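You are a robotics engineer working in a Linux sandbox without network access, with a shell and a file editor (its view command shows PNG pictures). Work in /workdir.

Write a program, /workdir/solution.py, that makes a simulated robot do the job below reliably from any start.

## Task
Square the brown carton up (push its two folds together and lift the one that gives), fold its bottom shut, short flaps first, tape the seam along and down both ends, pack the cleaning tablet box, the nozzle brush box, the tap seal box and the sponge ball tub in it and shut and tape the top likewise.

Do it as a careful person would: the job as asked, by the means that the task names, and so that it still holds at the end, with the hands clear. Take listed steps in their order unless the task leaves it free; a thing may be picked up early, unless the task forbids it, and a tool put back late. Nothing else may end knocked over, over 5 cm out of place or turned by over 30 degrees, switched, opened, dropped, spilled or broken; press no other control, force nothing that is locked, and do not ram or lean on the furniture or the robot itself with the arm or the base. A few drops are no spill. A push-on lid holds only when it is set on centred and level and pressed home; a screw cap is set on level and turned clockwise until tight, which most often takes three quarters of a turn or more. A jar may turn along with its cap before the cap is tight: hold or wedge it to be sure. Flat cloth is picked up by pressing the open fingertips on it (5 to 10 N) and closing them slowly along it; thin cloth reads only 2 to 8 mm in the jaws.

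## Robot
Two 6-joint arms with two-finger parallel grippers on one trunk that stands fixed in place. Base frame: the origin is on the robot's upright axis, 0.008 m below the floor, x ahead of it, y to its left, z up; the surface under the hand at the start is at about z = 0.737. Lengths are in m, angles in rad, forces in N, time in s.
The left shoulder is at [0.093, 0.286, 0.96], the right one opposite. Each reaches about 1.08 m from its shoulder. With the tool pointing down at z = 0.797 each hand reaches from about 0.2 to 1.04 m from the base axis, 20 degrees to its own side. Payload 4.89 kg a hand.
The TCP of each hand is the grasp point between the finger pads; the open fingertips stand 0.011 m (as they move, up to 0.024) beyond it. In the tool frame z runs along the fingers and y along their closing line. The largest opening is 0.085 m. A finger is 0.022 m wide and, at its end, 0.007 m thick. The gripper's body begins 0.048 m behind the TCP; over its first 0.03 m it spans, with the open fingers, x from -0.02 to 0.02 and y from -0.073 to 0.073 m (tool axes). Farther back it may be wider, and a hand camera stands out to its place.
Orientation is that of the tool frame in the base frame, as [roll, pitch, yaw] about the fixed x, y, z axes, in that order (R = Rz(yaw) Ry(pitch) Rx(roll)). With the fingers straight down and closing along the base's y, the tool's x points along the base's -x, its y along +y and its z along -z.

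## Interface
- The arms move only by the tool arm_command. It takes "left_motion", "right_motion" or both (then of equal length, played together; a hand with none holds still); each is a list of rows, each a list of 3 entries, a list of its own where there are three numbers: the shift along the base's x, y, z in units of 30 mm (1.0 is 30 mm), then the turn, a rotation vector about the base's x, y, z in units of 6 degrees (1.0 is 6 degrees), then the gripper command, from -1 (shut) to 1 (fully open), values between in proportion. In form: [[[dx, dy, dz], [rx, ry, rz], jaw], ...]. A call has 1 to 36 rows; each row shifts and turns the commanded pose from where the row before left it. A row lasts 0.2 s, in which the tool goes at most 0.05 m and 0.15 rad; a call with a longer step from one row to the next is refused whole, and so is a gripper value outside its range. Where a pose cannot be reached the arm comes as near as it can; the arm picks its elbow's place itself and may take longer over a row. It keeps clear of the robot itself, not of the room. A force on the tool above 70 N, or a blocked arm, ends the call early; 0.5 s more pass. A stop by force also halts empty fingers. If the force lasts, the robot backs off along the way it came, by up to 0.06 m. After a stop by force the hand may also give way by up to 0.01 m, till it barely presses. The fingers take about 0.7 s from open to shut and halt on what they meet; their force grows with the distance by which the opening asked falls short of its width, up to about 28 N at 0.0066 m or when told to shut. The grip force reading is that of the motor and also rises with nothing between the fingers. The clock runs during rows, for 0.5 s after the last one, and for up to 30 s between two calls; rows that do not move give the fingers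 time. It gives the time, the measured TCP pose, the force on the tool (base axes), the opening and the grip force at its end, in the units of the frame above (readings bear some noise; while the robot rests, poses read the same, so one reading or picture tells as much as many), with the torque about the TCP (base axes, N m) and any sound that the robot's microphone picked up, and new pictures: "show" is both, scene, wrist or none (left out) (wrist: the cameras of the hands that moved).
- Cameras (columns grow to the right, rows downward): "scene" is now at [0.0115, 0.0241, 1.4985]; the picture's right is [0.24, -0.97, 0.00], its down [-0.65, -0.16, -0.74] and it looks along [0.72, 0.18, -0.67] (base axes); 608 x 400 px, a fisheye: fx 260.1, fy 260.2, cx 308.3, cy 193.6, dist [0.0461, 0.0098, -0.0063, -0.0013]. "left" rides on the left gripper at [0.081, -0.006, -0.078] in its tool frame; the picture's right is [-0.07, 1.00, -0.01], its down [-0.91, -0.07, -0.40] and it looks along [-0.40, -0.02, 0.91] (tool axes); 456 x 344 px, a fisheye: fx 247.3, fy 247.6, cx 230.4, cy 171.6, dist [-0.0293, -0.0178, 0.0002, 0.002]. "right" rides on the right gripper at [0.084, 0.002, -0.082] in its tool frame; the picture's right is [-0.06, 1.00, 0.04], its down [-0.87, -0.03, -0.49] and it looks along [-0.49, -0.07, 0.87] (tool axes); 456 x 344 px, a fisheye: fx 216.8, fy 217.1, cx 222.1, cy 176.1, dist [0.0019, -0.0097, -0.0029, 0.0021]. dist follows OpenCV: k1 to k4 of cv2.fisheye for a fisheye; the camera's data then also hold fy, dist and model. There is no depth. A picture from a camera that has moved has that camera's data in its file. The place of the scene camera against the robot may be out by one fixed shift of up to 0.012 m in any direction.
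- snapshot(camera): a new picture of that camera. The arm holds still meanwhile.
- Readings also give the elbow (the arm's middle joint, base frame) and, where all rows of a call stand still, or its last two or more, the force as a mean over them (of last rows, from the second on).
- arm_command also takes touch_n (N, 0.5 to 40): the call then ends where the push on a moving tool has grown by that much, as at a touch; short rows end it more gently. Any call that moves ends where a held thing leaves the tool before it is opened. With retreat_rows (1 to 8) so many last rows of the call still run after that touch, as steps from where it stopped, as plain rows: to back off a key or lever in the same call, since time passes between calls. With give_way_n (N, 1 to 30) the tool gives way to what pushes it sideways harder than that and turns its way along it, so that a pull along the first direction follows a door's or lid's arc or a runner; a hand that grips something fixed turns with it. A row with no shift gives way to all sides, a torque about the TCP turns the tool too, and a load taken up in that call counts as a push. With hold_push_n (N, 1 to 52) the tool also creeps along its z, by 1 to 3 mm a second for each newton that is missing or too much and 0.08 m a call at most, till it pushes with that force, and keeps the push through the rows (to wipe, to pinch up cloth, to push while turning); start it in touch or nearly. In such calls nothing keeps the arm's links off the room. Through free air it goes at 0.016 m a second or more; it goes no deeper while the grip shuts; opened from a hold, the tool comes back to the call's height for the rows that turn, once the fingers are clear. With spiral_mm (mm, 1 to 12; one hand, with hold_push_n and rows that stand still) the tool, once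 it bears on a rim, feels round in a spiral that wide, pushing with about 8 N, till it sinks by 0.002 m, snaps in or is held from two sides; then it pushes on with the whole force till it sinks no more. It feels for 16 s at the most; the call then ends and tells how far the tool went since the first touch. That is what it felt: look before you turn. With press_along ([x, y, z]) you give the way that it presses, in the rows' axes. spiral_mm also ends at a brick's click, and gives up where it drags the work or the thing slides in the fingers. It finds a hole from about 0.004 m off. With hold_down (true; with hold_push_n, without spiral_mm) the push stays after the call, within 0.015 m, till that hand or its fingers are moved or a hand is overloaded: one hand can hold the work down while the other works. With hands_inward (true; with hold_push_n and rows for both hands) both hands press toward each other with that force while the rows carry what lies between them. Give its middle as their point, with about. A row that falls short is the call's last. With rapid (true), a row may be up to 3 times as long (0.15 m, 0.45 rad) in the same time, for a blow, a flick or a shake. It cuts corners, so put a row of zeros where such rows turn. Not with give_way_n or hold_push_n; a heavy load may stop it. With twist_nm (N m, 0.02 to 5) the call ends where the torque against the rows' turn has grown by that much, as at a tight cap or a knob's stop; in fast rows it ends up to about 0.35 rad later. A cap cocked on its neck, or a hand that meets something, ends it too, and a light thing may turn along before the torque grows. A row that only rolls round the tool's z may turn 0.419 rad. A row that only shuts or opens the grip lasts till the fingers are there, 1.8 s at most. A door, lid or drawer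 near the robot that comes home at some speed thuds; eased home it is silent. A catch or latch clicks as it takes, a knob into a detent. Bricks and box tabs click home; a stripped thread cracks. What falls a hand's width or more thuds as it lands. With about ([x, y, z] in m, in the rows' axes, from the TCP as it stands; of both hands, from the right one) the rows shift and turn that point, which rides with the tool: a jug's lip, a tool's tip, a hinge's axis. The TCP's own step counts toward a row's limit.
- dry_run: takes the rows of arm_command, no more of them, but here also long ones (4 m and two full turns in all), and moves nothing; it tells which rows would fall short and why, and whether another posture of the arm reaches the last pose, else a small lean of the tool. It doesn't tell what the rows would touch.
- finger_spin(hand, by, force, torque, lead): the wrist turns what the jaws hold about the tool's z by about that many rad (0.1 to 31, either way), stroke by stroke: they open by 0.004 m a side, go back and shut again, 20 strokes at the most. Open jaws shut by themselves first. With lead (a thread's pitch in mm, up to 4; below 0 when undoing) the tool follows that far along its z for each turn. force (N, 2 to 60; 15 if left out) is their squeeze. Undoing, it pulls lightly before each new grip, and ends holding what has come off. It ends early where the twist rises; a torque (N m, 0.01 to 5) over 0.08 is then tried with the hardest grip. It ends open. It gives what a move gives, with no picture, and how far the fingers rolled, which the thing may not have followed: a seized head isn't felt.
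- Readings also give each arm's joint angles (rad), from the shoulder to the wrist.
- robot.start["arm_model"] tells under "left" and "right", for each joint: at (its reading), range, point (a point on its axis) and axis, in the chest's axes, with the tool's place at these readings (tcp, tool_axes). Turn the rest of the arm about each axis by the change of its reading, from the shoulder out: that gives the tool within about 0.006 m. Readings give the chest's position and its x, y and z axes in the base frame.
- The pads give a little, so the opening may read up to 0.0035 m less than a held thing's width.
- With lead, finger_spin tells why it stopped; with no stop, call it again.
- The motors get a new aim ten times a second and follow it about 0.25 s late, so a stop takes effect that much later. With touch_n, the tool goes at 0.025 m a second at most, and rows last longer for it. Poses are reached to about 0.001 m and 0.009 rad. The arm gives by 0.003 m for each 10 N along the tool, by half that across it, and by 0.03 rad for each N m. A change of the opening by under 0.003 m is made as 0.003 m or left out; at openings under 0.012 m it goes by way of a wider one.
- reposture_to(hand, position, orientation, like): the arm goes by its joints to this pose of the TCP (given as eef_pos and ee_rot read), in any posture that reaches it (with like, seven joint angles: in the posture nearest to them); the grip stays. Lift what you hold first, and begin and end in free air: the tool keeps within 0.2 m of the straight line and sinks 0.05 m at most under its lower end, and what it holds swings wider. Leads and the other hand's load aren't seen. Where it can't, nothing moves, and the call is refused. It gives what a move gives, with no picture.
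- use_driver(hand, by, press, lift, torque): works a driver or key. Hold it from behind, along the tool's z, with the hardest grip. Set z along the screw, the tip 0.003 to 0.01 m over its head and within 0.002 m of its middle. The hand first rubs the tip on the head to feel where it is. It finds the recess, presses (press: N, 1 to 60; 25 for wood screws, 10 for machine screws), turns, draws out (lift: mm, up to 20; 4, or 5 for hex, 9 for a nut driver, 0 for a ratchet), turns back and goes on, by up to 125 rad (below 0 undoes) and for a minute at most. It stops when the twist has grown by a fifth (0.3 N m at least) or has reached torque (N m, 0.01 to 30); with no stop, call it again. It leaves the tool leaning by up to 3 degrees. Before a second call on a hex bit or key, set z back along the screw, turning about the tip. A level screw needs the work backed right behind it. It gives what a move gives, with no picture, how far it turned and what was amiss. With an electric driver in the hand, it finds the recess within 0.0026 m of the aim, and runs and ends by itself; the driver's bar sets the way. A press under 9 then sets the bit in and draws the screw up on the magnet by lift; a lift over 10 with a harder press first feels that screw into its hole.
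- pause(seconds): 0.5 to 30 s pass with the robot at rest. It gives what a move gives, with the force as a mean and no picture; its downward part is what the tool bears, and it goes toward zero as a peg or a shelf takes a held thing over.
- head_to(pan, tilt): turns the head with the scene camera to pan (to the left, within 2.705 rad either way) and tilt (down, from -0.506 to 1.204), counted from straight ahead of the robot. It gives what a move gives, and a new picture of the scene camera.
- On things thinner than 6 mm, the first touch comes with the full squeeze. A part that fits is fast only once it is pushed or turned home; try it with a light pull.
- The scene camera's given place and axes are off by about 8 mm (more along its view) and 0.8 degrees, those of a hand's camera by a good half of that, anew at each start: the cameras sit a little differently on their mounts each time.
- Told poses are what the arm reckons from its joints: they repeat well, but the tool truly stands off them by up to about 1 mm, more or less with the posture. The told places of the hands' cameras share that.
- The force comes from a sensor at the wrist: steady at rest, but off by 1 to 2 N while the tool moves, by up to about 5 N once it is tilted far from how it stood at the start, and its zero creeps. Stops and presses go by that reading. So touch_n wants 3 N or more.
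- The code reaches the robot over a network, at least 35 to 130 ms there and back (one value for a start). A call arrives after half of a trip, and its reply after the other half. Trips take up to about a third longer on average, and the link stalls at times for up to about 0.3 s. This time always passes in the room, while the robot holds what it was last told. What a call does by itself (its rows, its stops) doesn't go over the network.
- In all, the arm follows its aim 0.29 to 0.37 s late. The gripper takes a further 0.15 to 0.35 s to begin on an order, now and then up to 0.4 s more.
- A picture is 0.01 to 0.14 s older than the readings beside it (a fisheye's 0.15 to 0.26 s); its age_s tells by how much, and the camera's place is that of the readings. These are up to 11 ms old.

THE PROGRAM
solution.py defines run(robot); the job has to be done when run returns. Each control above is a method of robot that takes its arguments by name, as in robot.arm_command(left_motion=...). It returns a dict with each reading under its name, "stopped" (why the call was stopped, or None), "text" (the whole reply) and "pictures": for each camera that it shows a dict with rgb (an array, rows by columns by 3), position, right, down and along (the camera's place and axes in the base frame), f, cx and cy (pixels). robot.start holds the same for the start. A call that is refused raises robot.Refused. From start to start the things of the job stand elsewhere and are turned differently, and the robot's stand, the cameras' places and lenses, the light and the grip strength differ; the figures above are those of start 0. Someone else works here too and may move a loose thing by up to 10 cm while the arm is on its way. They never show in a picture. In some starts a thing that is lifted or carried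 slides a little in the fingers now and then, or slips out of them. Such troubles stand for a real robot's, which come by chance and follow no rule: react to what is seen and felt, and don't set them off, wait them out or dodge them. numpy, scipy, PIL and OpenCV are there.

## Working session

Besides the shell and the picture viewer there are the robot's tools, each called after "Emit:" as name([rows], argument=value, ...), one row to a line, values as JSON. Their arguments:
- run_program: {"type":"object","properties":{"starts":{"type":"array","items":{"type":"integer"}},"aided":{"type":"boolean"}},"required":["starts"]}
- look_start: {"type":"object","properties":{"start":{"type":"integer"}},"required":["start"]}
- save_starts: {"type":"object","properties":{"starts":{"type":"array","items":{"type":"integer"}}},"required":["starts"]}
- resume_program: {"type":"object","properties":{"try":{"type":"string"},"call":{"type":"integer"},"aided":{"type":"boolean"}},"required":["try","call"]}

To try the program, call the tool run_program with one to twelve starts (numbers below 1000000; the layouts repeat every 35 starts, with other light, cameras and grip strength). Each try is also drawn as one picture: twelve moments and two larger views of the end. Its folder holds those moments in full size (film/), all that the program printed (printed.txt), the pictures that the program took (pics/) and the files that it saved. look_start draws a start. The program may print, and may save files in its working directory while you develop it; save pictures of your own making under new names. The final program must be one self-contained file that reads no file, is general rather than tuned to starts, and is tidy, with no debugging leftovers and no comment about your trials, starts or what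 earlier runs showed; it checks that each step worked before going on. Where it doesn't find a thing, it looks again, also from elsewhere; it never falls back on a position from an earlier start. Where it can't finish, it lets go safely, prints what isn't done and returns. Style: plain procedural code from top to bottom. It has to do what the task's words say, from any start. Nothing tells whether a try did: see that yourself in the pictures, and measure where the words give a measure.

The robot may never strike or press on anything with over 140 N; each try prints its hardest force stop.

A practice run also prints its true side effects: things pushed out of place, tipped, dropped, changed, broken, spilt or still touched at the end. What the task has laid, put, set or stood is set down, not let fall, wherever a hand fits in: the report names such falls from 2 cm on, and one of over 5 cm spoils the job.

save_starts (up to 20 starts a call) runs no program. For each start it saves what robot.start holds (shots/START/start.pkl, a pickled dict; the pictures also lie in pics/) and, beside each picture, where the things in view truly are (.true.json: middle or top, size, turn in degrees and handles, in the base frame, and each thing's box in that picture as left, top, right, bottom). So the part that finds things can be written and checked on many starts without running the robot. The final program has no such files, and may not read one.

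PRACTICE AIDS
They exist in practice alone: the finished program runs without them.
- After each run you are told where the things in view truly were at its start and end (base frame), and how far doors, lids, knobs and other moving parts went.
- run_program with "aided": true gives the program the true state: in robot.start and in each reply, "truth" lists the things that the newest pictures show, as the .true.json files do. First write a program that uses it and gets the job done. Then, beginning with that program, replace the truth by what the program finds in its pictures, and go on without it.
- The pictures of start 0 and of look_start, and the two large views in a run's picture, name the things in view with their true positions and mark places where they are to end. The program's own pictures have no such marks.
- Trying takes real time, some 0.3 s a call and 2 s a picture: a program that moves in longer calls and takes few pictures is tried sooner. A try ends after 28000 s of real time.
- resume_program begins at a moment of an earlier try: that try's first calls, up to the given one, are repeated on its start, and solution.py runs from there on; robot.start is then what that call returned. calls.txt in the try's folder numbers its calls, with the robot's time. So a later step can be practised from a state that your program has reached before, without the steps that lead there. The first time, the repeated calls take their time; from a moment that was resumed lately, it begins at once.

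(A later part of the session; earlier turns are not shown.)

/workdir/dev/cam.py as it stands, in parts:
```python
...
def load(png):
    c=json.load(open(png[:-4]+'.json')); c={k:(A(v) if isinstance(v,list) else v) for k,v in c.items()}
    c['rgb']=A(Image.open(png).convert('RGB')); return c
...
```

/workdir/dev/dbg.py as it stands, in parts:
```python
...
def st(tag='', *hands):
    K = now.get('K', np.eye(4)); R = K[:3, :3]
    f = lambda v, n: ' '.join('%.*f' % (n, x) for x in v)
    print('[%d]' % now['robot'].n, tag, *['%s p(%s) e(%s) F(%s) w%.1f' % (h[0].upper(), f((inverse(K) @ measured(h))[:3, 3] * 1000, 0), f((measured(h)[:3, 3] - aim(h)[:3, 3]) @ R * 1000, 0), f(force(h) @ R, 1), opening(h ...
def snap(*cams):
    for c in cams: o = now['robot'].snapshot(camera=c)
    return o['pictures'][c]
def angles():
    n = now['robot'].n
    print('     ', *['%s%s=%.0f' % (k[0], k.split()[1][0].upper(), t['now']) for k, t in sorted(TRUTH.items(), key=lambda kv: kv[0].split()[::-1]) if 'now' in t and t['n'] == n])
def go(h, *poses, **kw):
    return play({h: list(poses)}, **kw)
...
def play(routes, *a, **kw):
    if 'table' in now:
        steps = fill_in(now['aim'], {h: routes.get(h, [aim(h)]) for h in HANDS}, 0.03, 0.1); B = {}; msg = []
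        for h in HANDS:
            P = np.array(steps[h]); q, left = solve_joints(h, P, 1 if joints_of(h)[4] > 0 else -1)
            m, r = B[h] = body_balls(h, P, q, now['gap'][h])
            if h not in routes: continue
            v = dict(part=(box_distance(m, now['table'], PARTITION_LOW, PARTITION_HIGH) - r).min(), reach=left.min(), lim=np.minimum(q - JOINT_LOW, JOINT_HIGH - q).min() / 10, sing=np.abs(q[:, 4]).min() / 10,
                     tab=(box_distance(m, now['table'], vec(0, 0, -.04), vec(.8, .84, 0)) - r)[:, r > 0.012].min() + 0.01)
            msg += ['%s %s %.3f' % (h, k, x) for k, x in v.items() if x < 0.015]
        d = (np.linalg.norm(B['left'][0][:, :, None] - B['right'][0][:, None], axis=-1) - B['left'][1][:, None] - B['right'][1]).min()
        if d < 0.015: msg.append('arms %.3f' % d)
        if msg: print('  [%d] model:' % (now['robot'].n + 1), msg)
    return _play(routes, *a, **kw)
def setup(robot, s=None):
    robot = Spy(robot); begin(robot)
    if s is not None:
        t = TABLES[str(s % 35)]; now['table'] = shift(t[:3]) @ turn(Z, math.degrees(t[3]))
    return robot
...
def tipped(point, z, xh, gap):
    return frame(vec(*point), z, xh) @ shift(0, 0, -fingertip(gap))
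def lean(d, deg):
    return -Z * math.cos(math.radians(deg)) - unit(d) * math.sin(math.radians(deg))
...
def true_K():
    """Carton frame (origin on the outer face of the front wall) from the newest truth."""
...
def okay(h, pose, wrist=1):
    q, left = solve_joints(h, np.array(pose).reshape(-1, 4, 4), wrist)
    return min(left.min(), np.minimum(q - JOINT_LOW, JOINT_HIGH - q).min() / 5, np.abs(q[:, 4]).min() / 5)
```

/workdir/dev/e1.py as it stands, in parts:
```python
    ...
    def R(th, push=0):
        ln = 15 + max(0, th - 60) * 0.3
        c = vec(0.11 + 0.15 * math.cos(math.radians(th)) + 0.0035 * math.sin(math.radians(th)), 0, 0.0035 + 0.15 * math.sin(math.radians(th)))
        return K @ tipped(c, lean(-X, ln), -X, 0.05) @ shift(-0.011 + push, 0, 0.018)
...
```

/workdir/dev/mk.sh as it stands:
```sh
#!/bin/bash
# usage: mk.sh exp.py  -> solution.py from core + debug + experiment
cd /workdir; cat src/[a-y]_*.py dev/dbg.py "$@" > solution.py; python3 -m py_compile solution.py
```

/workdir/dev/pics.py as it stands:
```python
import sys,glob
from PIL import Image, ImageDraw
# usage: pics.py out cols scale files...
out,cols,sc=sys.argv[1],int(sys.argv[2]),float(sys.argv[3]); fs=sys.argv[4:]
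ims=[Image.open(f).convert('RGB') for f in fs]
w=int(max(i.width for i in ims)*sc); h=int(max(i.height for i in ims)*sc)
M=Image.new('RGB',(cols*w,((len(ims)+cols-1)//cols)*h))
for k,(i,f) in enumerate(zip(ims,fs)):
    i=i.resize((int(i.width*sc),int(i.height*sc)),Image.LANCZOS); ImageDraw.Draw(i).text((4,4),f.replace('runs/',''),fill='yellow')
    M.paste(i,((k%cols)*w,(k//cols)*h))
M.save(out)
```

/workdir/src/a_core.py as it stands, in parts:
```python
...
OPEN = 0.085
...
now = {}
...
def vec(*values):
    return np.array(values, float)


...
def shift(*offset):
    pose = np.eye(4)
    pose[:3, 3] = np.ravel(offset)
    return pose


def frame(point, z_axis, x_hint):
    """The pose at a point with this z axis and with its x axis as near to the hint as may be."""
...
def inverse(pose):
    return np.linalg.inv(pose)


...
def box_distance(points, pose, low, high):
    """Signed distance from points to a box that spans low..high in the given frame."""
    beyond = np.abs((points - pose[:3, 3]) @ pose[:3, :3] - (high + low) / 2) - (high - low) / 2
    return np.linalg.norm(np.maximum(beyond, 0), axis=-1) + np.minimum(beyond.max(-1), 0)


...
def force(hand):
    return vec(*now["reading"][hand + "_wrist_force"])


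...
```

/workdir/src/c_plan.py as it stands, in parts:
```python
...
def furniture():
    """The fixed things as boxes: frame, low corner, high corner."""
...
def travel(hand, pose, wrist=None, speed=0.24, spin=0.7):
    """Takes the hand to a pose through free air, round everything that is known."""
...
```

Emit:
resume_program(try="011_start1", call=7, aided=true)

```text
start 1: the program ran to its end; ended at 59 s after 33 calls; force stops 0; side effects: parcel back is still touched; picture: runs/014_start1/film.png
truly, at the start (base frame, m): cleaning tablet box middle [0.728, 0.252, 0.749], turned -67.0 degrees; brown carton inside top [0.545, 0.128, 0.81], turned -125.0 degrees; nozzle brush box middle [0.864, 0.159, 0.745], turned -128.0 degrees; tap seal box middle [0.842, 0.269, 0.745], turned 155.0 degrees; sponge ball tub middle [0.777, 0.316, 0.75], turned 3.0 degrees; brown carton back top flap middle [0.57, -0.071, 0.743], turned to 0.0 degrees (shut 90.0, open 0.0); brown carton back wall middle [0.496, -0.02, 0.743], turned to 178.0 degrees (shut 90.0, open 0.0); brown carton back bottom flap middle [0.423, 0.03, 0.743], turned to 0.0 degrees (shut 90.0, open 0.0); red tape gun middle [0.412, -0.263, 0.761], turned 18.0 degrees; brown carton front top flap middle [0.655, 0.053, 0.734], turned to 0.0 degrees (shut 90.0, open 0.0); brown carton left top flap middle [0.671, 0.084, 0.74], turned to 0.0 degrees (shut 90.0, open 0.0); brown carton left wall middle [0.602, 0.132, 0.74], turned to 2.0 degrees (shut 90.0, open 0.0); brown carton front bottom flap middle [0.508, 0.153, 0.734], turned to 0.0 degrees (shut 90.0, open 0.0); brown carton left bottom flap middle [0.532, 0.18, 0.74], turned to 0.0 degrees (shut 90.0, open 0.0)
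truly, at the end (base frame, m): brown carton middle [0.584, 0.107, 0.734], turned -125.0 degrees; cleaning tablet box middle [0.729, 0.253, 0.749], turned -68.0 degrees; brown carton inside top [0.548, 0.132, 0.81], turned -125.0 degrees; nozzle brush box middle [0.864, 0.159, 0.745], turned -128.0 degrees; tap seal box middle [0.842, 0.269, 0.745], turned 155.0 degrees; sponge ball tub middle [0.777, 0.316, 0.75], turned 3.0 degrees; brown carton left wall middle [0.624, 0.163, 0.798], turned to 54.9 degrees (shut 90.0, open 0.0); brown carton right wall middle [0.496, -0.02, 0.796], turned to 54.9 degrees (shut 90.0, open 0.0); brown carton left top flap middle [0.693, 0.115, 0.798], turned to 0.0 degrees (shut 90.0, open 0.0); brown carton left bottom flap middle [0.554, 0.212, 0.798], turned to 0.0 degrees (shut 90.0, open 0.0); brown carton right bottom flap middle [0.426, 0.029, 0.796], turned to -0.0 degrees (shut 90.0, open 0.0); brown carton right top flap middle [0.566, -0.068, 0.796], turned to -0.0 degrees (shut 90.0, open 0.0); red tape gun middle [0.412, -0.263, 0.761], turned 18.0 degrees; brown carton front top flap middle [0.657, 0.056, 0.734], turned to 0.1 degrees (shut 90.0, open 0.0); brown carton front bottom flap middle [0.511, 0.158, 0.734], turned to 0.1 degrees (shut 90.0, open 0.0); brown carton back wall middle [0.535, 0.036, 0.86], turned to 125.1 degrees (shut 90.0, open 0.0)
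truly, parts that move: brown carton back top flap turns from 90 (shut) to 0 (open) degrees: 0 at the start, 0 to 0 on the way, 0 at the end; brown carton back wall turns from 90 (shut) to 0 (open) degrees: 178 at the start, 68.8 to 178 on the way, 125.1 at the end; brown carton back bottom flap turns from 90 (shut) to 0 (open) degrees: 0 at the start, 0 to 0 on the way, 0 at the end; brown carton front top flap turns from 90 (shut) to 0 (open) degrees: 0 at the start, 0 to 0.2 on the way, 0.1 at the end; brown carton left top flap turns from 90 (shut) to 0 (open) degrees: 0 at the start, 0 to 0 on the way, 0 at the end; brown carton left wall turns from 90 (shut) to 0 (open) degrees: 2 at the start, 2 to 111.2 on the way, 54.9 at the end; brown carton front bottom flap turns from 90 (shut) to 0 (open) degrees: 0 at the start, 0 to 0.1 on the way, 0.1 at the end; brown carton left bottom flap turns from 90 (shut) to 0 (open) degrees: 0 at the start, 0 to 0 on the way, 0 at the end
68.6 [[ 1.     -0.0053  0.003   0.0029]
 [ 0.0053  1.     -0.001  -0.    ]
 [-0.003   0.001   1.      0.0004]]
[[-0.9995  0.0003  0.033  -0.1245]
 [ 0.0002  1.     -0.0014  0.0011]
 [-0.033  -0.0014 -0.9995  0.0218]
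 [ 0.      0.      0.      1.    ]] [[-0.9438  0.0038  0.3306  0.1766]
 [ 0.0027  1.     -0.0036 -0.0019]
 [-0.3306 -0.0025 -0.9438  0.1495]
 [ 0.      0.      0.      1.    ]] [[-0.9527 -0.      0.304   0.1766]
 [ 0.      1.     -0.     -0.    ]
 [-0.304  -0.     -0.9527  0.1497]
 [ 0.      0.      0.      1.    ]]
  [2] model: ['left tab 0.009']
  [2] STOP stopped in row 9 (left hand): the arm was blocked (forearm on something outside); the commanded pose is now the measured one
  [2] ['the left forearm leant on something, up to 30 N']
[5] 80 L p(-137 1 25) e(0 0 0) F(-0.8 -0.7 -1.5) w50.3 R p(148 -0 157) e(-0 -0 -0) F(2.1 0.5 0.2) w50.3
      bB=0 fB=0 lB=0 rB=-0 bT=0 fT=0 lT=0 rT=-0 bW=98 lW=82 rW=82
[8] 90 L p(-137 1 25) e(0 -0 0) F(-1.0 -1.0 -2.0) w50.3 R p(121 0 161) e(-0 0 0) F(1.0 0.5 0.9) w50.3
      bB=0 fB=0 lB=0 rB=-0 bT=0 fT=0 lT=0 rT=-0 bW=88 lW=92 rW=92
[11] 70 L p(-137 1 25) e(0 0 0) F(-1.1 -1.1 -2.0) w50.3 R p(173 -0 150) e(-0 -0 -0) F(-0.0 0.6 0.1) w50.3
      bB=0 fB=0 lB=0 rB=-0 bT=0 fT=0 lT=0 bW=109 lW=71
[14] 96 L p(-137 1 25) e(0 -0 -0) F(-0.9 -1.1 -2.5) w50.3 R p(105 -0 160) e(-0 -0 0) F(0.8 0.8 0.9) w50.3
      bB=0 fB=0 lB=0 rB=-0 bT=0 fT=0 lT=0 rT=-0 bW=81 lW=99 rW=99
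[17] 70 L p(-137 1 25) e(0 0 0) F(0.3 -2.5 3.4) w50.3 R p(173 0 151) e(-0 0 0) F(-0.4 0.3 0.3) w50.3
      bB=0 fB=0 lB=0 rB=-0 bT=0 fT=0 lT=0 bW=109 lW=71
[20] 108 L p(-137 1 25) e(0 -0 0) F(0.1 -2.8 2.4) w50.3 R p(73 -0 154) e(-1 -0 1) F(0.9 1.5 0.8) w50.3
      bB=0 fB=0 lB=0 rB=-0 bT=0 fT=0 lT=0 rT=-0 bW=69 lW=111 rW=111
[24] 90 L p(-137 1 25) e(0 0 0) F(-0.0 -1.0 -1.9) w50.3 R p(121 0 160) e(-1 0 -0) F(-0.2 0.5 -0.1) w50.3
      bB=0 fB=0 lB=0 rB=-0 bT=0 fT=0 lT=0 rT=-0 bW=87 lW=93 rW=93
[27] 70 L p(-137 1 25) e(0 -0 0) F(-0.2 -1.6 -1.7) w50.3 R p(172 -1 150) e(-1 -1 -0) F(-0.1 1.0 0.2) w50.3
      bB=0 fB=0 lB=0 rB=-0 bT=0 fT=0 lT=0 bW=108 lW=72
[30] 50 L p(-137 1 25) e(0 -0 0) F(0.3 -0.8 -1.3) w50.3 R p(217 -0 124) e(-1 -0 0) F(-0.6 0.7 -0.0) w50.3
      bB=0 fB=0 lB=0 rB=-0 bT=0 fT=0 lT=0 bW=121 lW=59
[33] 25 L p(-137 1 25) e(0 -0 0) F(0.4 -1.2 -0.9) w50.3 R p(255 -0 73) e(-1 -0 0) F(-0.4 1.1 0.9) w50.3
      bB=0 fB=0 lB=0 rB=-0 bT=0 fT=0 lT=0 bW=125 lW=55
```

```bash
cd /workdir && cat dev/cam.py | head -40; cat > dev/lay.py <<'EOF'
import json, glob, numpy as np, cv2, math
T = json.load(open('/workdir/dev/tables.json'))
def truth(s):
    out = {}
    for f in glob.glob('/workdir/shots/%d/pics/*.true.json' % s):
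        d = json.load(open(f))
        for t in (d if isinstance(d, list) else d.get('things', d)): out[t['name'].replace('brown carton ', '')] = t
    return out
if __name__ == '__main__':
    tiles = []
    for s in range(35):
        t = T[str(s)]; c, n = math.cos(t[3]), math.sin(t[3]); Rm = np.array([[c, -n], [n, c]])
        S = 170; im = np.full((235, 228, 3), 255, np.uint8)
        tp = lambda p: np.int32(np.round(np.stack([(0.87 - p[..., 1]) * S, (0.72 - p[..., 0]) * S], -1)))
        b2t = lambda p: (np.array(p)[..., :2] - t[:2]) @ Rm
        cv2.polylines(im, [tp(np.array([[0, 0], [.8, 0], [.8, .84], [0, .84]]))], True, (0, 0, 0))
        cv2.fillPoly(im, [tp(np.array([[.28, -.14], [1.2, -.14], [1.2, -.025], [.28, -.025]]))], (120, 120, 120))
        def rect(c0, yaw, x0, x1, y0, y1, col):
            a = math.radians(yaw); R = np.array([[math.cos(a), -math.sin(a)], [math.sin(a), math.cos(a)]])
            cv2.fillPoly(im, [tp(b2t(np.array([[x0, y0], [x1, y0], [x1, y1], [x0, y1]]) @ R.T + c0[:2]))], col)
        for k, v in truth(s).items():
            if k == 'inside':
                rect(v['top'], v['yaw'], -.11, .26, .0445 - .125, .0445 + .125, (90, 140, 190)); rect(v['top'], v['yaw'], .24, .26, .0445 - .125, .0445 - .1, (0, 0, 0))
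            elif 'gun' in k:
                rect(v['centre'], v['yaw'], -.153, 0, -.028, -.006, (0, 0, 220)); rect(v['centre'], v['yaw'], -.018, .153, -.062, .062, (0, 130, 255))
            elif 'size' in v:
                a, b = v['size'][0] / 2, v['size'][1] / 2
                rect(v['centre'], v['yaw'], -a, a, -b, b, {'c': (200, 80, 0), 'n': (0, 160, 0), 't': (0, 0, 200), 's': (0, 200, 200)}.get(k[0], (200, 200, 200)))
        for y in (.42, -.42): cv2.circle(im, tuple(tp(b2t([.06, y])).tolist()), 6, (200, 0, 200), -1)
        cv2.putText(im, str(s), (3, 228), 0, .6, (0, 0, 0)); im[0] = 0; im[:, 0] = 0
        tiles.append(im)
    cv2.imwrite('/workdir/dev/v.png', np.vstack([np.hstack(tiles[i:i + 7]) for i in range(0, 35, 7)]))
EOF
python3 dev/lay.py
```

```text
import numpy as np, cv2, json, pickle
from PIL import Image
A=np.array
def load(png):
    c=json.load(open(png[:-4]+'.json')); c={k:(A(v) if isinstance(v,list) else v) for k,v in c.items()}
    c['rgb']=A(Image.open(png).convert('RGB')); return c
def project(c,P):
    d=np.asarray(P,float)-c['position']; x,y,z=d@c['right'],d@c['down'],d@c['along']
    r=np.hypot(x,y)+1e-12; t=np.arctan2(r,z); k=c['dist']
    td=t*(1+k[0]*t**2+k[1]*t**4+k[2]*t**6+k[3]*t**8); td=np.where(t>1.35,9,td)
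    return np.stack([c['cx']+c['f']*td*x/r,c['cy']+c['fy']*td*y/r],-1)
def ray(c,uv):
    uv=np.asarray(uv,float); x=(uv[...,0]-c['cx'])/c['f']; y=(uv[...,1]-c['cy'])/c['fy']
    td=np.hypot(x,y)+1e-12; t=td.copy(); k=c['dist']
    for _ in range(10): t=td/(1+k[0]*t**2+k[1]*t**4+k[2]*t**6+k[3]*t**8)
    s=np.sin(t)/td
    return (x*s)[...,None]*c['right']+(y*s)[...,None]*c['down']+np.cos(t)[...,None]*c['along']
def hit(c,uv,z):
    d=ray(c,uv); return c['position']+d*((z-c['position'][2])/d[...,2])[...,None]
def plane(c,o,ex,ey,w,h,res):
    u,v=np.meshgrid(np.arange(w)*res,np.arange(h)*res)
    P=A(o)+u[...,None]*A(ex)+v[...,None]*A(ey); m=project(c,P).astype(np.float32)
    return cv2.remap(c['rgb'],m[...,0],m[...,1],cv2.INTER_CUBIC)
def truth(s):
    T={}
    for c in ['scene','left','right']:
        for t in json.load(open(f'/workdir/shots/{s}/pics/000_{c}.true.json'))['things']: T[t['name']]=t
    return T
def tri(obs):
    M=np.zeros((3,3)); b=np.zeros(3)
    for c,uv in obs:
        d=ray(c,uv); Q=np.eye(3)-np.outer(d,d); M+=Q; b+=Q@c['position']
    return np.linalg.solve(M,b)
```

View /workdir/dev/v.png

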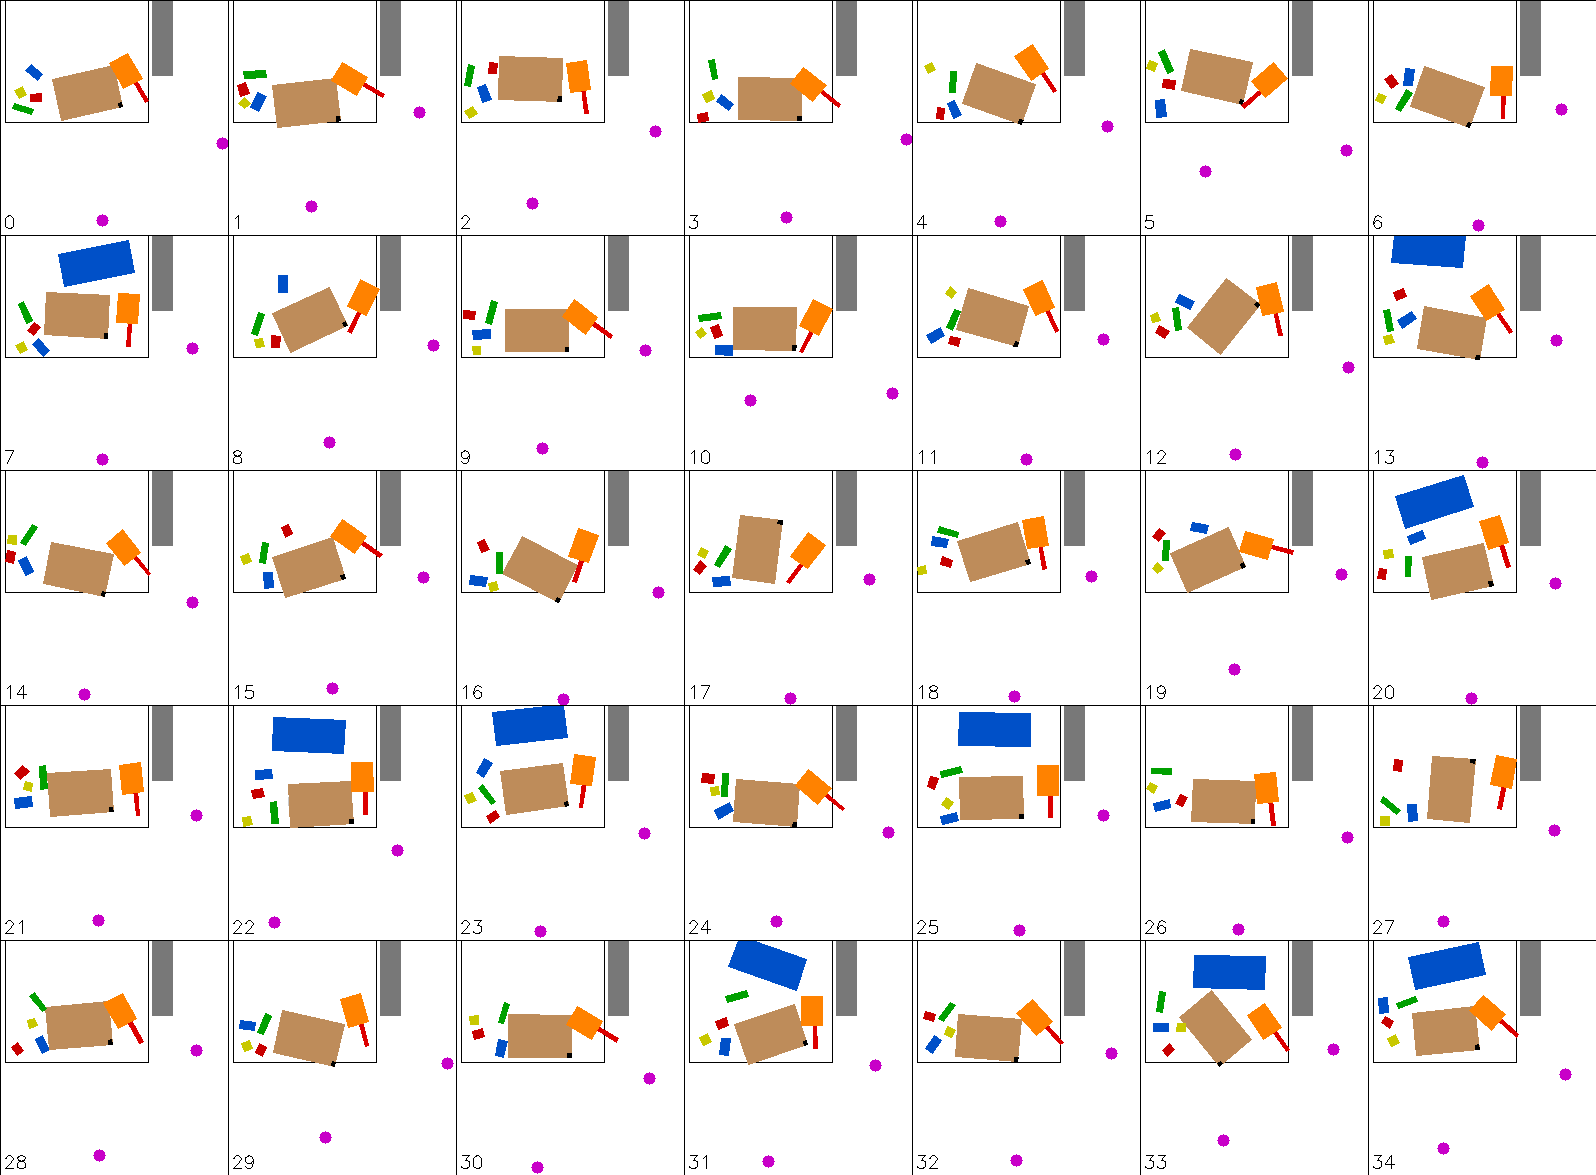

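```bash
cd /workdir
cat > dev/e1.py <<'EOF'
def run(robot):
    s = 14
    robot = setup(robot, s); K, th = true_K(); now['K'] = K
    now['things']['c'] = (now['table'], vec(0, 0, 0), vec(.8, .84, .02))
    lam = 14; sl, cl = math.sin(math.radians(lam)), math.cos(math.radians(lam))
    def R(th, clear, push=0, xh=-Y):
        s, c = math.sin(math.radians(th)), math.cos(math.radians(th))
        cx, cz = .11 + .15 * c + .0035 * s, .0035 + .15 * s - .0035 * c
        pz = .007 + .15 * s + clear - OPEN * sl
        px = cx - (cz - pz) * min(sl / cl, c / s) - push
        return K @ tipped([px - OPEN / 2 * cl, 0, pz + OPEN / 2 * sl], lean(X, lam), xh, OPEN)
    def L(ln, push=0, up=0):
        return K @ tipped([-.11 - .0035 * min(1, ln / 15) + push, 0, .002 + up + .022 * math.sin(math.radians(ln))], lean(-X, ln), -X, 0.05) @ shift(0.011, 0, 0)
    print([okay('right', R(t, 0)) for t in (2, 90, 145)], okay('left', L(2)), okay('left', L(17)))
    now['gap']['left'] = .05
    travel('left', L(2, -.012, .06)); travel('right', R(2, .07, -.012))
    play(dict(left=[L(2, -.012)], right=[R(2, .0115, -.012)]), speed=.1)
    play(dict(left=[L(2, .014)], right=[R(2, .0115, .014)]), speed=.03); st('push')
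    play(dict(left=[L(2, .012), L(2, .006), L(2, .002)], right=[R(7, .011, .012), R(13, .009, .006), R(20, .007, .002)]), speed=.02); st('lift'); snap('scene', 'right'); angles()
    play(dict(left=[L(2, .001), L(2, .001), L(6), L(12), L(17), L(17)], right=[R(32, .004), R(45, .003), R(57, .002), R(68, .001), R(78, 0), R(88, -.003)]), speed=.06); st('88'); snap('scene', 'left'); angles()
    go('left', L(17, -.03, .03), L(17, -.15, .18)); st('left off'); angles()
    for a, b in ((88, 120), (120, 143)):
        go('right', *[R(t, -.003 if t < 115 else -.001, -.002) for t in np.linspace(a, b, 5)[1:]], speed=.06); snap('scene'); st(b, 'right'); angles(); print((inverse(K) @ true_K()[0])[:3, 3])
    go('right', *[R(t, c, -.002) for t, c in ((130, 0), (118, 0), (106, .001), (96, .004), (88, .01), (85, .06))], speed=.06); snap('scene'); st('end', 'right'); angles(); print((inverse(K) @ true_K()[0])[:3])
    robot.pause(seconds=20); angles()
EOF
dev/mk.sh dev/e1.py
```

```text
(no output)
```

Emit:
run_program(starts=[14], aided=true)

```text
start 14: the program ran to its end; ended at 51 s after 18 calls; force stops 1, the hardest at 76 N; side effects: none; picture: runs/015_start14/film.png
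truly, at the start (base frame, m): cleaning tablet box middle [0.859, 0.186, 0.756], turned 164.0 degrees; brown carton inside top [0.676, 0.048, 0.818], turned -142.0 degrees; nozzle brush box middle [0.987, 0.055, 0.753], turned 105.0 degrees; tap seal box middle [0.96, 0.221, 0.753], turned 127.0 degrees; sponge ball tub middle [1.029, 0.15, 0.758], turned 45.0 degrees; brown carton back wall middle [0.586, -0.08, 0.75], turned to 178.0 degrees (shut 90.0, open 0.0); brown carton back top flap middle [0.64, -0.15, 0.75], turned to 0.0 degrees (shut 90.0, open 0.0); brown carton back bottom flap middle [0.531, -0.01, 0.75], turned to 0.0 degrees (shut 90.0, open 0.0); brown carton left bottom flap middle [0.679, 0.101, 0.748], turned to 0.0 degrees (shut 90.0, open 0.0); brown carton front bottom flap middle [0.649, 0.082, 0.741], turned to 0.0 degrees (shut 90.0, open 0.0); red tape gun middle [0.501, -0.317, 0.769], turned -1.0 degrees; brown carton left wall middle [0.731, 0.034, 0.748], turned to 2.0 degrees (shut 90.0, open 0.0); brown carton front top flap middle [0.758, -0.058, 0.741], turned to 0.0 degrees (shut 90.0, open 0.0); brown carton left top flap middle [0.784, -0.033, 0.748], turned to 0.0 degrees (shut 90.0, open 0.0)
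truly, at the end (base frame, m): brown carton middle [0.734, 0.036, 0.741], turned -142.0 degrees; cleaning tablet box middle [0.859, 0.186, 0.756], turned 164.0 degrees; brown carton inside top [0.707, 0.072, 0.818], turned -142.0 degrees; nozzle brush box middle [0.987, 0.055, 0.753], turned 105.0 degrees; tap seal box middle [0.96, 0.221, 0.753], turned 127.0 degrees; sponge ball tub middle [1.029, 0.15, 0.758], turned 45.0 degrees; brown carton left wall middle [0.762, 0.058, 0.748], turned to 2.0 degrees (shut 90.0, open 0.0); brown carton back wall middle [0.616, -0.055, 0.75], turned to 178.0 degrees (shut 90.0, open 0.0); brown carton left top flap middle [0.814, -0.009, 0.748], turned to 0.4 degrees (shut 90.0, open 0.0); brown carton left bottom flap middle [0.71, 0.125, 0.749], turned to -1.0 degrees (shut 90.0, open 0.0); brown carton back top flap middle [0.67, -0.126, 0.75], turned to 0.5 degrees (shut 90.0, open 0.0); brown carton back bottom flap middle [0.561, 0.015, 0.75], turned to 0.3 degrees (shut 90.0, open 0.0); brown carton front top flap middle [0.789, -0.034, 0.741], turned to -0.0 degrees (shut 90.0, open 0.0); brown carton front bottom flap middle [0.68, 0.107, 0.742], turned to 0.8 degrees (shut 90.0, open 0.0); red tape gun middle [0.501, -0.317, 0.769], turned -1.0 degrees; carton leaflet middle [0.986, -0.298, 0.872], turned -130.0 degrees
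truly, parts that move: brown carton back wall turns from 90 (shut) to 0 (open) degrees: 178 at the start, 178 to 178 on the way, 178 at the end; brown carton back top flap turns from 90 (shut) to 0 (open) degrees: 0 at the start, 0 to 0.5 on the way, 0.5 at the end; brown carton back bottom flap turns from 90 (shut) to 0 (open) degrees: 0 at the start, 0 to 0.3 on the way, 0.3 at the end; brown carton left bottom flap turns from 90 (shut) to 0 (open) degrees: 0 at the start, -1 to 0 on the way, -1 at the end; brown carton front bottom flap turns from 90 (shut) to 0 (open) degrees: 0 at the start, 0 to 0.8 on the way, 0.8 at the end; brown carton left wall turns from 90 (shut) to 0 (open) degrees: 2 at the start, 2 to 2 on the way, 2 at the end; brown carton front top flap turns from 90 (shut) to 0 (open) degrees: 0 at the start, 0 to 0 on the way, -0 at the end; brown carton left top flap turns from 90 (shut) to 0 (open) degrees: 0 at the start, 0 to 0.4 on the way, 0.4 at the end
[np.float64(0.13917702201937523), np.float64(0.2395828480943317), np.float64(0.18334882822104437)] 0.11159886146612308 0.07307855170100441
[4] push L p(-122 -2 26) e(-13 -2 3) F(-35.3 0.0 0.1) w50.5 R p(218 -1 20) e(11 -1 -4) F(36.3 1.1 1.5) w85.6
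[5] lift L p(-125 -1 24) e(-4 -1 1) F(-13.0 0.7 -2.1) w50.5 R p(213 -0 65) e(3 -0 -1) F(14.2 0.7 0.6) w85.6
      bB=0 fB=0 lB=0 bT=0 fT=-0 lT=0 bW=178 lW=2
  [8] STOP stopped in row 11 (right hand): the force on the tool passed its limit at 76 N (the readings are from after the stop); the commanded pose is now the measured one
[8] 88 L p(-150 -4 22) e(0 0 0) F(-1.7 0.2 0.4) w50.5 R p(170 -0 139) e(0 0 0) F(1.3 0.8 0.0) w85.3
      bB=0 fB=0 lB=0 bT=0 fT=-0 lT=0 bW=178 lW=2
  [11] model: ['left reach -0.049', 'left lim -0.004']
  [11] STOP stopped in row 6 (left hand): the arm was blocked; the commanded pose is now the measured one
  [11] ['left hand out of reach, approached as far as the arm can: row 5 (row 5: joint 3 at its end (1 is at the shoulder); short by 0.007 m and 0.0 rad)', 'the left forearm leant on something, up to 65 N']
[11] left off L p(-218 3 130) e(0 0 0) F(0.2 -0.4 0.4) w50.5 R p(170 -0 139) e(0 0 0) F(0.6 0.8 0.4) w85.3
      bB=0 fB=1 lB=-1 bT=0 fT=-0 lT=0 bW=178 lW=2
  [12] ['the left forearm leant on something, up to 10 N']
[13] 120 R p(13 1 136) e(1 1 -0) F(0.1 1.2 0.7) w85.3
      bB=0 fB=1 lB=-1 bT=0 fT=-0 lT=0 bW=178 lW=2
[-0.0388 -0.0001  0.    ]
  [14] ['the left forearm leant on something, up to 6 N']
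[15] 143 R p(-17 1 96) e(-0 1 0) F(0.6 0.9 0.9) w85.3
      bB=0 fB=1 lB=-1 bT=0 fT=-0 lT=0 bW=178 lW=2
[-0.0388 -0.0001  0.    ]
  [16] ['the left forearm leant on something, up to 8 N']
[17] end R p(94 0 216) e(1 0 -0) F(0.2 1.4 0.2) w85.3
      bB=0 fB=1 lB=-1 bT=0 fT=-0 lT=0 bW=178 lW=2
[[ 1.      0.0058 -0.0015 -0.0388]
 [-0.0058  1.     -0.0036 -0.0001]
 [ 0.0015  0.0036  1.      0.    ]]
  [18] ['the left forearm leant on something, up to 6 N']
      bB=0 fB=1 lB=-1 bT=0 fT=-0 lT=0 bW=178 lW=2
```

```bash
cd /workdir && ls runs/015_start14/pics | grep png | tr '\n' ' '; python3 dev/pics.py dev/v.png 2 1 runs/015_start14/pics/00[1-5]_*.png
```

```text
000_left.png 000_right.png 000_scene.png 008_scene.png 009_right.png 011_scene.png 012_left.png 016_scene.png 018_scene.png 020_scene.png Traceback (most recent call last):
  File "/workdir/dev/pics.py", line 5, in <module>
    ims=[Image.open(f).convert('RGB') for f in fs]
         ~~~~~~~~~~^^^
    fp = builtins.open(filename, "rb")
FileNotFoundError: [Errno 2] No such file or directory: 'runs/015_start14/pics/00[1-5]_*.png'
```

View /workdir/dev/v.png

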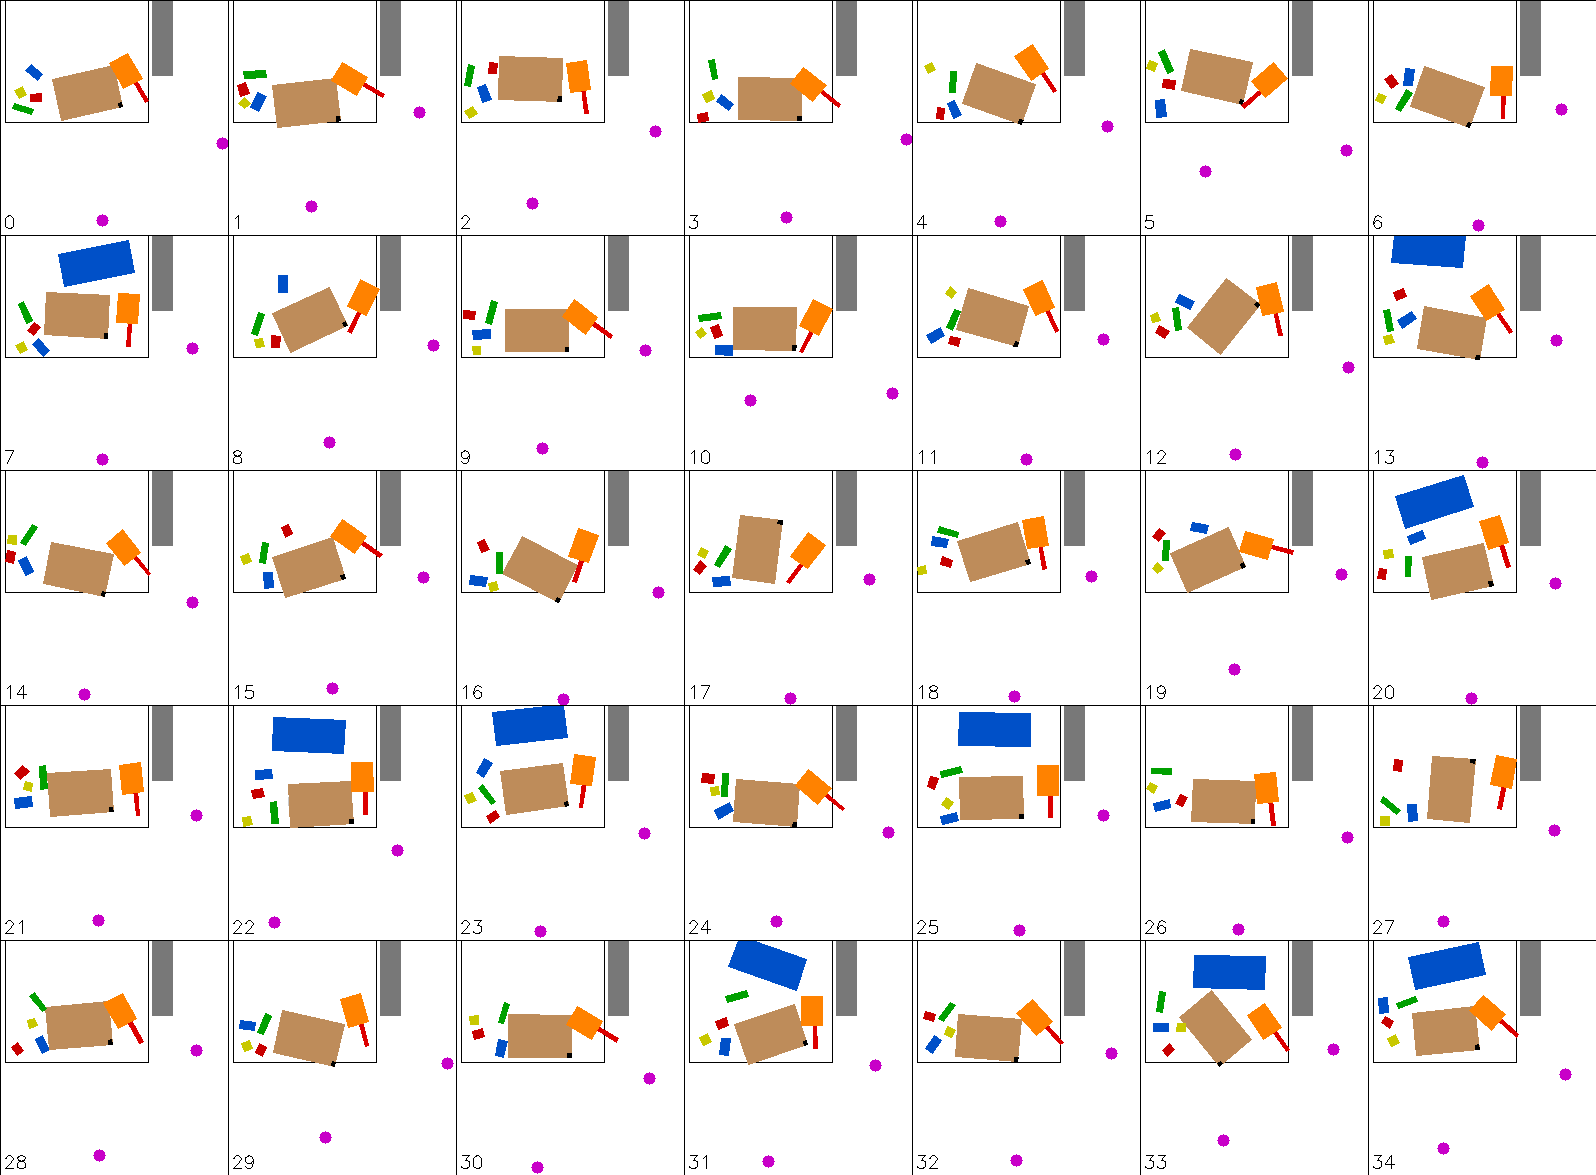

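```bash
cd /workdir && python3 dev/pics.py dev/v.png 3 0.8 runs/015_start14/pics/{008,009,016}_*.png; cat runs/010_start14/printed.txt | head -12
```

```text
left 0.001 0.5 0.1 | left 0 -0.5 0.4 | left -0.001 -0.6 2.4 | left -0.002 -0.7 4.5 | left -0.004 -0.8 8.3 | 
right 0.001 1.6 0.9 | right 0 0.6 0.6 | right -0.001 -0.5 0.8 | right -0.002 -1.0 2.2 | right -0.004 -1.0 6.2 | 
(0.001, 0, 0.001, 0) 9N 2.0 | 17N 2.0 | 23N 2.0 | 31N 2.4 | 39N 3.1 | 46N 3.9 | 53N 4.5 | 52N 8.7 | 
      bB=0 fB=0 lB=0 bT=0 fT=0 lT=0 bW=178 lW=2
(0.0015, 4, 0.001, -5) 7N 2.0 | 14N 2.0 | 23N 2.4 | 30N 2.9 | 39N 3.8 | 46N 4.4 | 53N 5.1 | 
      bB=0 fB=0 lB=0 bT=0 fT=0 lT=0 bW=178 lW=2
(0.003, 6, 0.009, 10) 7N 2.0 | 15N 2.0 | 22N 2.3 | 29N 3.0 | 36N 4.1 | 43N 4.7 | 52N 5.1 | 
      bB=0 fB=0 lB=0 bT=0 fT=0 lT=0 bW=178 lW=2
```

View /workdir/dev/v.png

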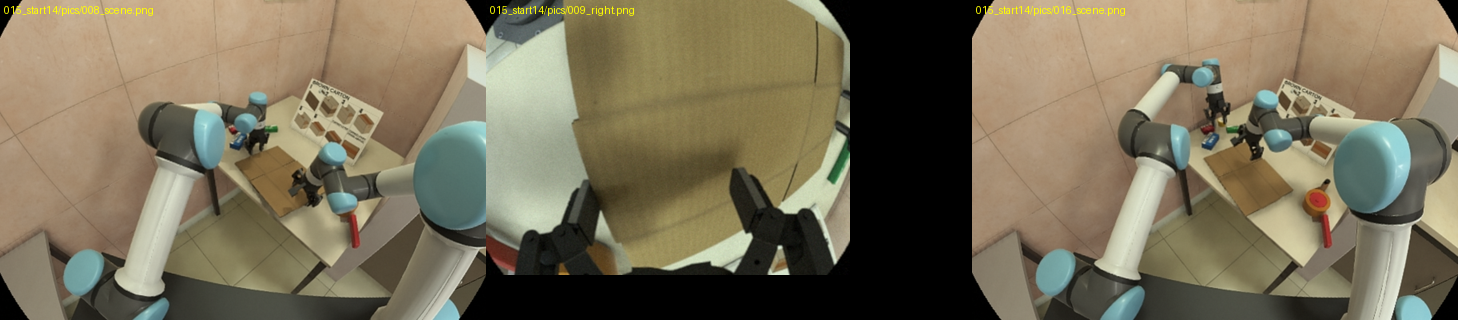

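```bash
cd /workdir && python3 - <<'EOF'
s=open('dev/dbg.py').read()
s=s.replace("reach=left.min(), lim=","wall=(box_distance(m, *furniture()[2]) - r).min(), body=min((box_distance(m, *b) - r).min() for b in furniture()[3:]), reach=left.min(), lim=")
open('dev/dbg.py','w').write(s)
EOF
cat > dev/e1.py <<'EOF'
def run(robot):
    s = 14
    robot = setup(robot, s); K, th = true_K(); now['K'] = K
    now['things']['c'] = (now['table'], vec(0, 0, 0), vec(.8, .84, .02))
    def R1(lam, push, up):
        return K @ tipped([.26 - push, 0, .002 + up], lean(X, lam), -Y, OPEN) @ shift(0, -OPEN / 2, 0) if 0 else K @ tipped([.26 - push - OPEN / 2 * math.cos(math.radians(lam)), 0, .002 + up + OPEN / 2 * math.sin(math.radians(lam))], lean(X, lam), -Y, OPEN)
    def R2(ln, push, up):
        return K @ tipped([.26 - push, 0, .002 + up + .022 * max(0, math.sin(math.radians(ln)))], lean(X, ln), -X, .05) @ shift(-0.011, 0, 0)
    def L(ln, push=0, up=0):
        return K @ tipped([-.11 + push, 0, .0005 + up + .022 * max(0, math.sin(math.radians(ln)))], lean(-X, ln), -X, 0.05) @ shift(0.011, 0, 0)
    now['gap']['left'] = .05
    travel('left', L(2, -.012, .06)); travel('right', R1(14, -.012, .07))
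    last = R1
    for ll, R, rl, p in [(0, R1, 14, .016), (0, R1, 9, .016), (-3, R1, 9, .016), (0, R2, 0, .016), (3, R2, 3, .016), (-3, R2, -3, .016), (3, R2, -3, .016), (0, R2, 8, .016), (0, R2, 0, .012), (0, R2, 0, .009)]:
        if R is not last:
            go('right', last(9, -.012, .09)); now['gap']['right'] = .05; go('right', R(rl, -.012, .09)); last = R
        K, th = true_K(); K = frame([*K[:2, 3], now['table'][2, 3]], Z, K[:3, 0]); now['K'] = K
        play(dict(left=[L(ll, -.006)], right=[R(rl, -.006, 0)]), speed=.1)
        out = '%d %s %d %.3f th0 %.1f:' % (ll, R.__name__, rl, p, th)
        for up in (0, .005, .012):
            play(dict(left=[L(ll, p)], right=[R(rl, p, up)]), speed=.03)
            out += ' | %.0fN z%.0f %.1f' % (force('right') @ K[:3, 0], force('right')[2], true_K()[1])
        print(out)
        play(dict(left=[L(ll, .002), L(ll, .002), L(ll, -.006)], right=[R(rl, .002, up), R(rl, .002, 0), R(rl, -.006, 0)]), speed=.05)
EOF
dev/mk.sh dev/e1.py
```

```text
(no output)
```

Emit:
run_program(starts=[14], aided=true)

```text
start 14: the program ran to its end; ended at 75 s after 54 calls; force stops 0; side effects: the hand isn't clear of parcel; picture: runs/016_start14/film.png
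truly, at the start (base frame, m): cleaning tablet box middle [0.859, 0.186, 0.756], turned 164.0 degrees; brown carton inside top [0.676, 0.048, 0.818], turned -142.0 degrees; nozzle brush box middle [0.987, 0.055, 0.753], turned 105.0 degrees; tap seal box middle [0.96, 0.221, 0.753], turned 127.0 degrees; sponge ball tub middle [1.029, 0.15, 0.758], turned 45.0 degrees; brown carton back wall middle [0.586, -0.08, 0.75], turned to 178.0 degrees (shut 90.0, open 0.0); brown carton back top flap middle [0.64, -0.15, 0.75], turned to 0.0 degrees (shut 90.0, open 0.0); brown carton back bottom flap middle [0.531, -0.01, 0.75], turned to 0.0 degrees (shut 90.0, open 0.0); brown carton left bottom flap middle [0.679, 0.101, 0.748], turned to 0.0 degrees (shut 90.0, open 0.0); brown carton front bottom flap middle [0.649, 0.082, 0.741], turned to 0.0 degrees (shut 90.0, open 0.0); red tape gun middle [0.501, -0.317, 0.769], turned -1.0 degrees; brown carton left wall middle [0.731, 0.034, 0.748], turned to 2.0 degrees (shut 90.0, open 0.0); brown carton front top flap middle [0.758, -0.058, 0.741], turned to 0.0 degrees (shut 90.0, open 0.0); brown carton left top flap middle [0.784, -0.033, 0.748], turned to 0.0 degrees (shut 90.0, open 0.0)
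truly, at the end (base frame, m): cleaning tablet box middle [0.859, 0.186, 0.756], turned 164.0 degrees; brown carton inside top [0.675, 0.048, 0.818], turned -142.0 degrees; nozzle brush box middle [0.987, 0.055, 0.753], turned 105.0 degrees; tap seal box middle [0.96, 0.221, 0.753], turned 127.0 degrees; sponge ball tub middle [1.029, 0.15, 0.758], turned 45.0 degrees; brown carton left wall middle [0.73, 0.034, 0.748], turned to 2.0 degrees (shut 90.0, open 0.0); brown carton left top flap middle [0.782, -0.033, 0.748], turned to 0.0 degrees (shut 90.0, open 0.0); brown carton back wall middle [0.584, -0.08, 0.75], turned to 178.0 degrees (shut 90.0, open 0.0); brown carton left bottom flap middle [0.678, 0.101, 0.748], turned to 0.0 degrees (shut 90.0, open 0.0); brown carton back bottom flap middle [0.529, -0.01, 0.75], turned to 0.0 degrees (shut 90.0, open 0.0); brown carton front top flap middle [0.757, -0.058, 0.741], turned to 0.1 degrees (shut 90.0, open 0.0); brown carton back top flap middle [0.639, -0.15, 0.75], turned to 0.0 degrees (shut 90.0, open 0.0); brown carton front bottom flap middle [0.648, 0.083, 0.741], turned to 0.0 degrees (shut 90.0, open 0.0); red tape gun middle [0.501, -0.317, 0.769], turned -1.0 degrees; carton leaflet middle [0.986, -0.298, 0.872], turned -130.0 degrees
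truly, parts that move: brown carton back wall turns from 90 (shut) to 0 (open) degrees: 178 at the start, 174 to 178 on the way, 178 at the end; brown carton back top flap turns from 90 (shut) to 0 (open) degrees: 0 at the start, 0 to 0 on the way, 0 at the end; brown carton back bottom flap turns from 90 (shut) to 0 (open) degrees: 0 at the start, 0 to 0 on the way, 0 at the end; brown carton left bottom flap turns from 90 (shut) to 0 (open) degrees: 0 at the start, 0 to 0 on the way, 0 at the end; brown carton front bottom flap turns from 90 (shut) to 0 (open) degrees: 0 at the start, 0 to 0 on the way, 0 at the end; brown carton left wall turns from 90 (shut) to 0 (open) degrees: 2 at the start, 2 to 6 on the way, 2 at the end; brown carton front top flap turns from 90 (shut) to 0 (open) degrees: 0 at the start, 0 to 0.1 on the way, 0.1 at the end; brown carton left top flap turns from 90 (shut) to 0 (open) degrees: 0 at the start, 0 to 0 on the way, 0 at the end
0 R1 14 0.016 th0 2.0: | 40N z2 2.0 | 40N z-0 2.0 | 40N z1 2.0
0 R1 9 0.016 th0 2.0: | 42N z2 2.0 | 40N z-1 2.0 | 40N z1 2.0
-3 R1 9 0.016 th0 2.0: | 40N z4 2.0 | 40N z-1 2.0 | 40N z0 2.0
0 R2 0 0.016 th0 2.0: | 42N z4 2.0 | 41N z0 2.8 | 40N z2 6.0
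3 R2 3 0.016 th0 2.0: | 41N z4 2.0 | 41N z0 2.7 | 40N z1 5.8
-3 R2 -3 0.016 th0 2.0: | 44N z6 2.0 | 42N z-0 2.4 | 42N z2 5.5
3 R2 -3 0.016 th0 2.0: | 43N z6 2.0 | 42N z0 2.6 | 42N z2 5.9
0 R2 8 0.016 th0 2.0: | 41N z3 2.0 | 41N z0 2.8 | 39N z2 5.9
0 R2 0 0.012 th0 2.0: | 33N z4 2.0 | 31N z1 3.0 | 30N z1 5.6
0 R2 0 0.009 th0 2.0: | 25N z3 2.0 | 23N z0 3.0 | 23N z0 5.7
```

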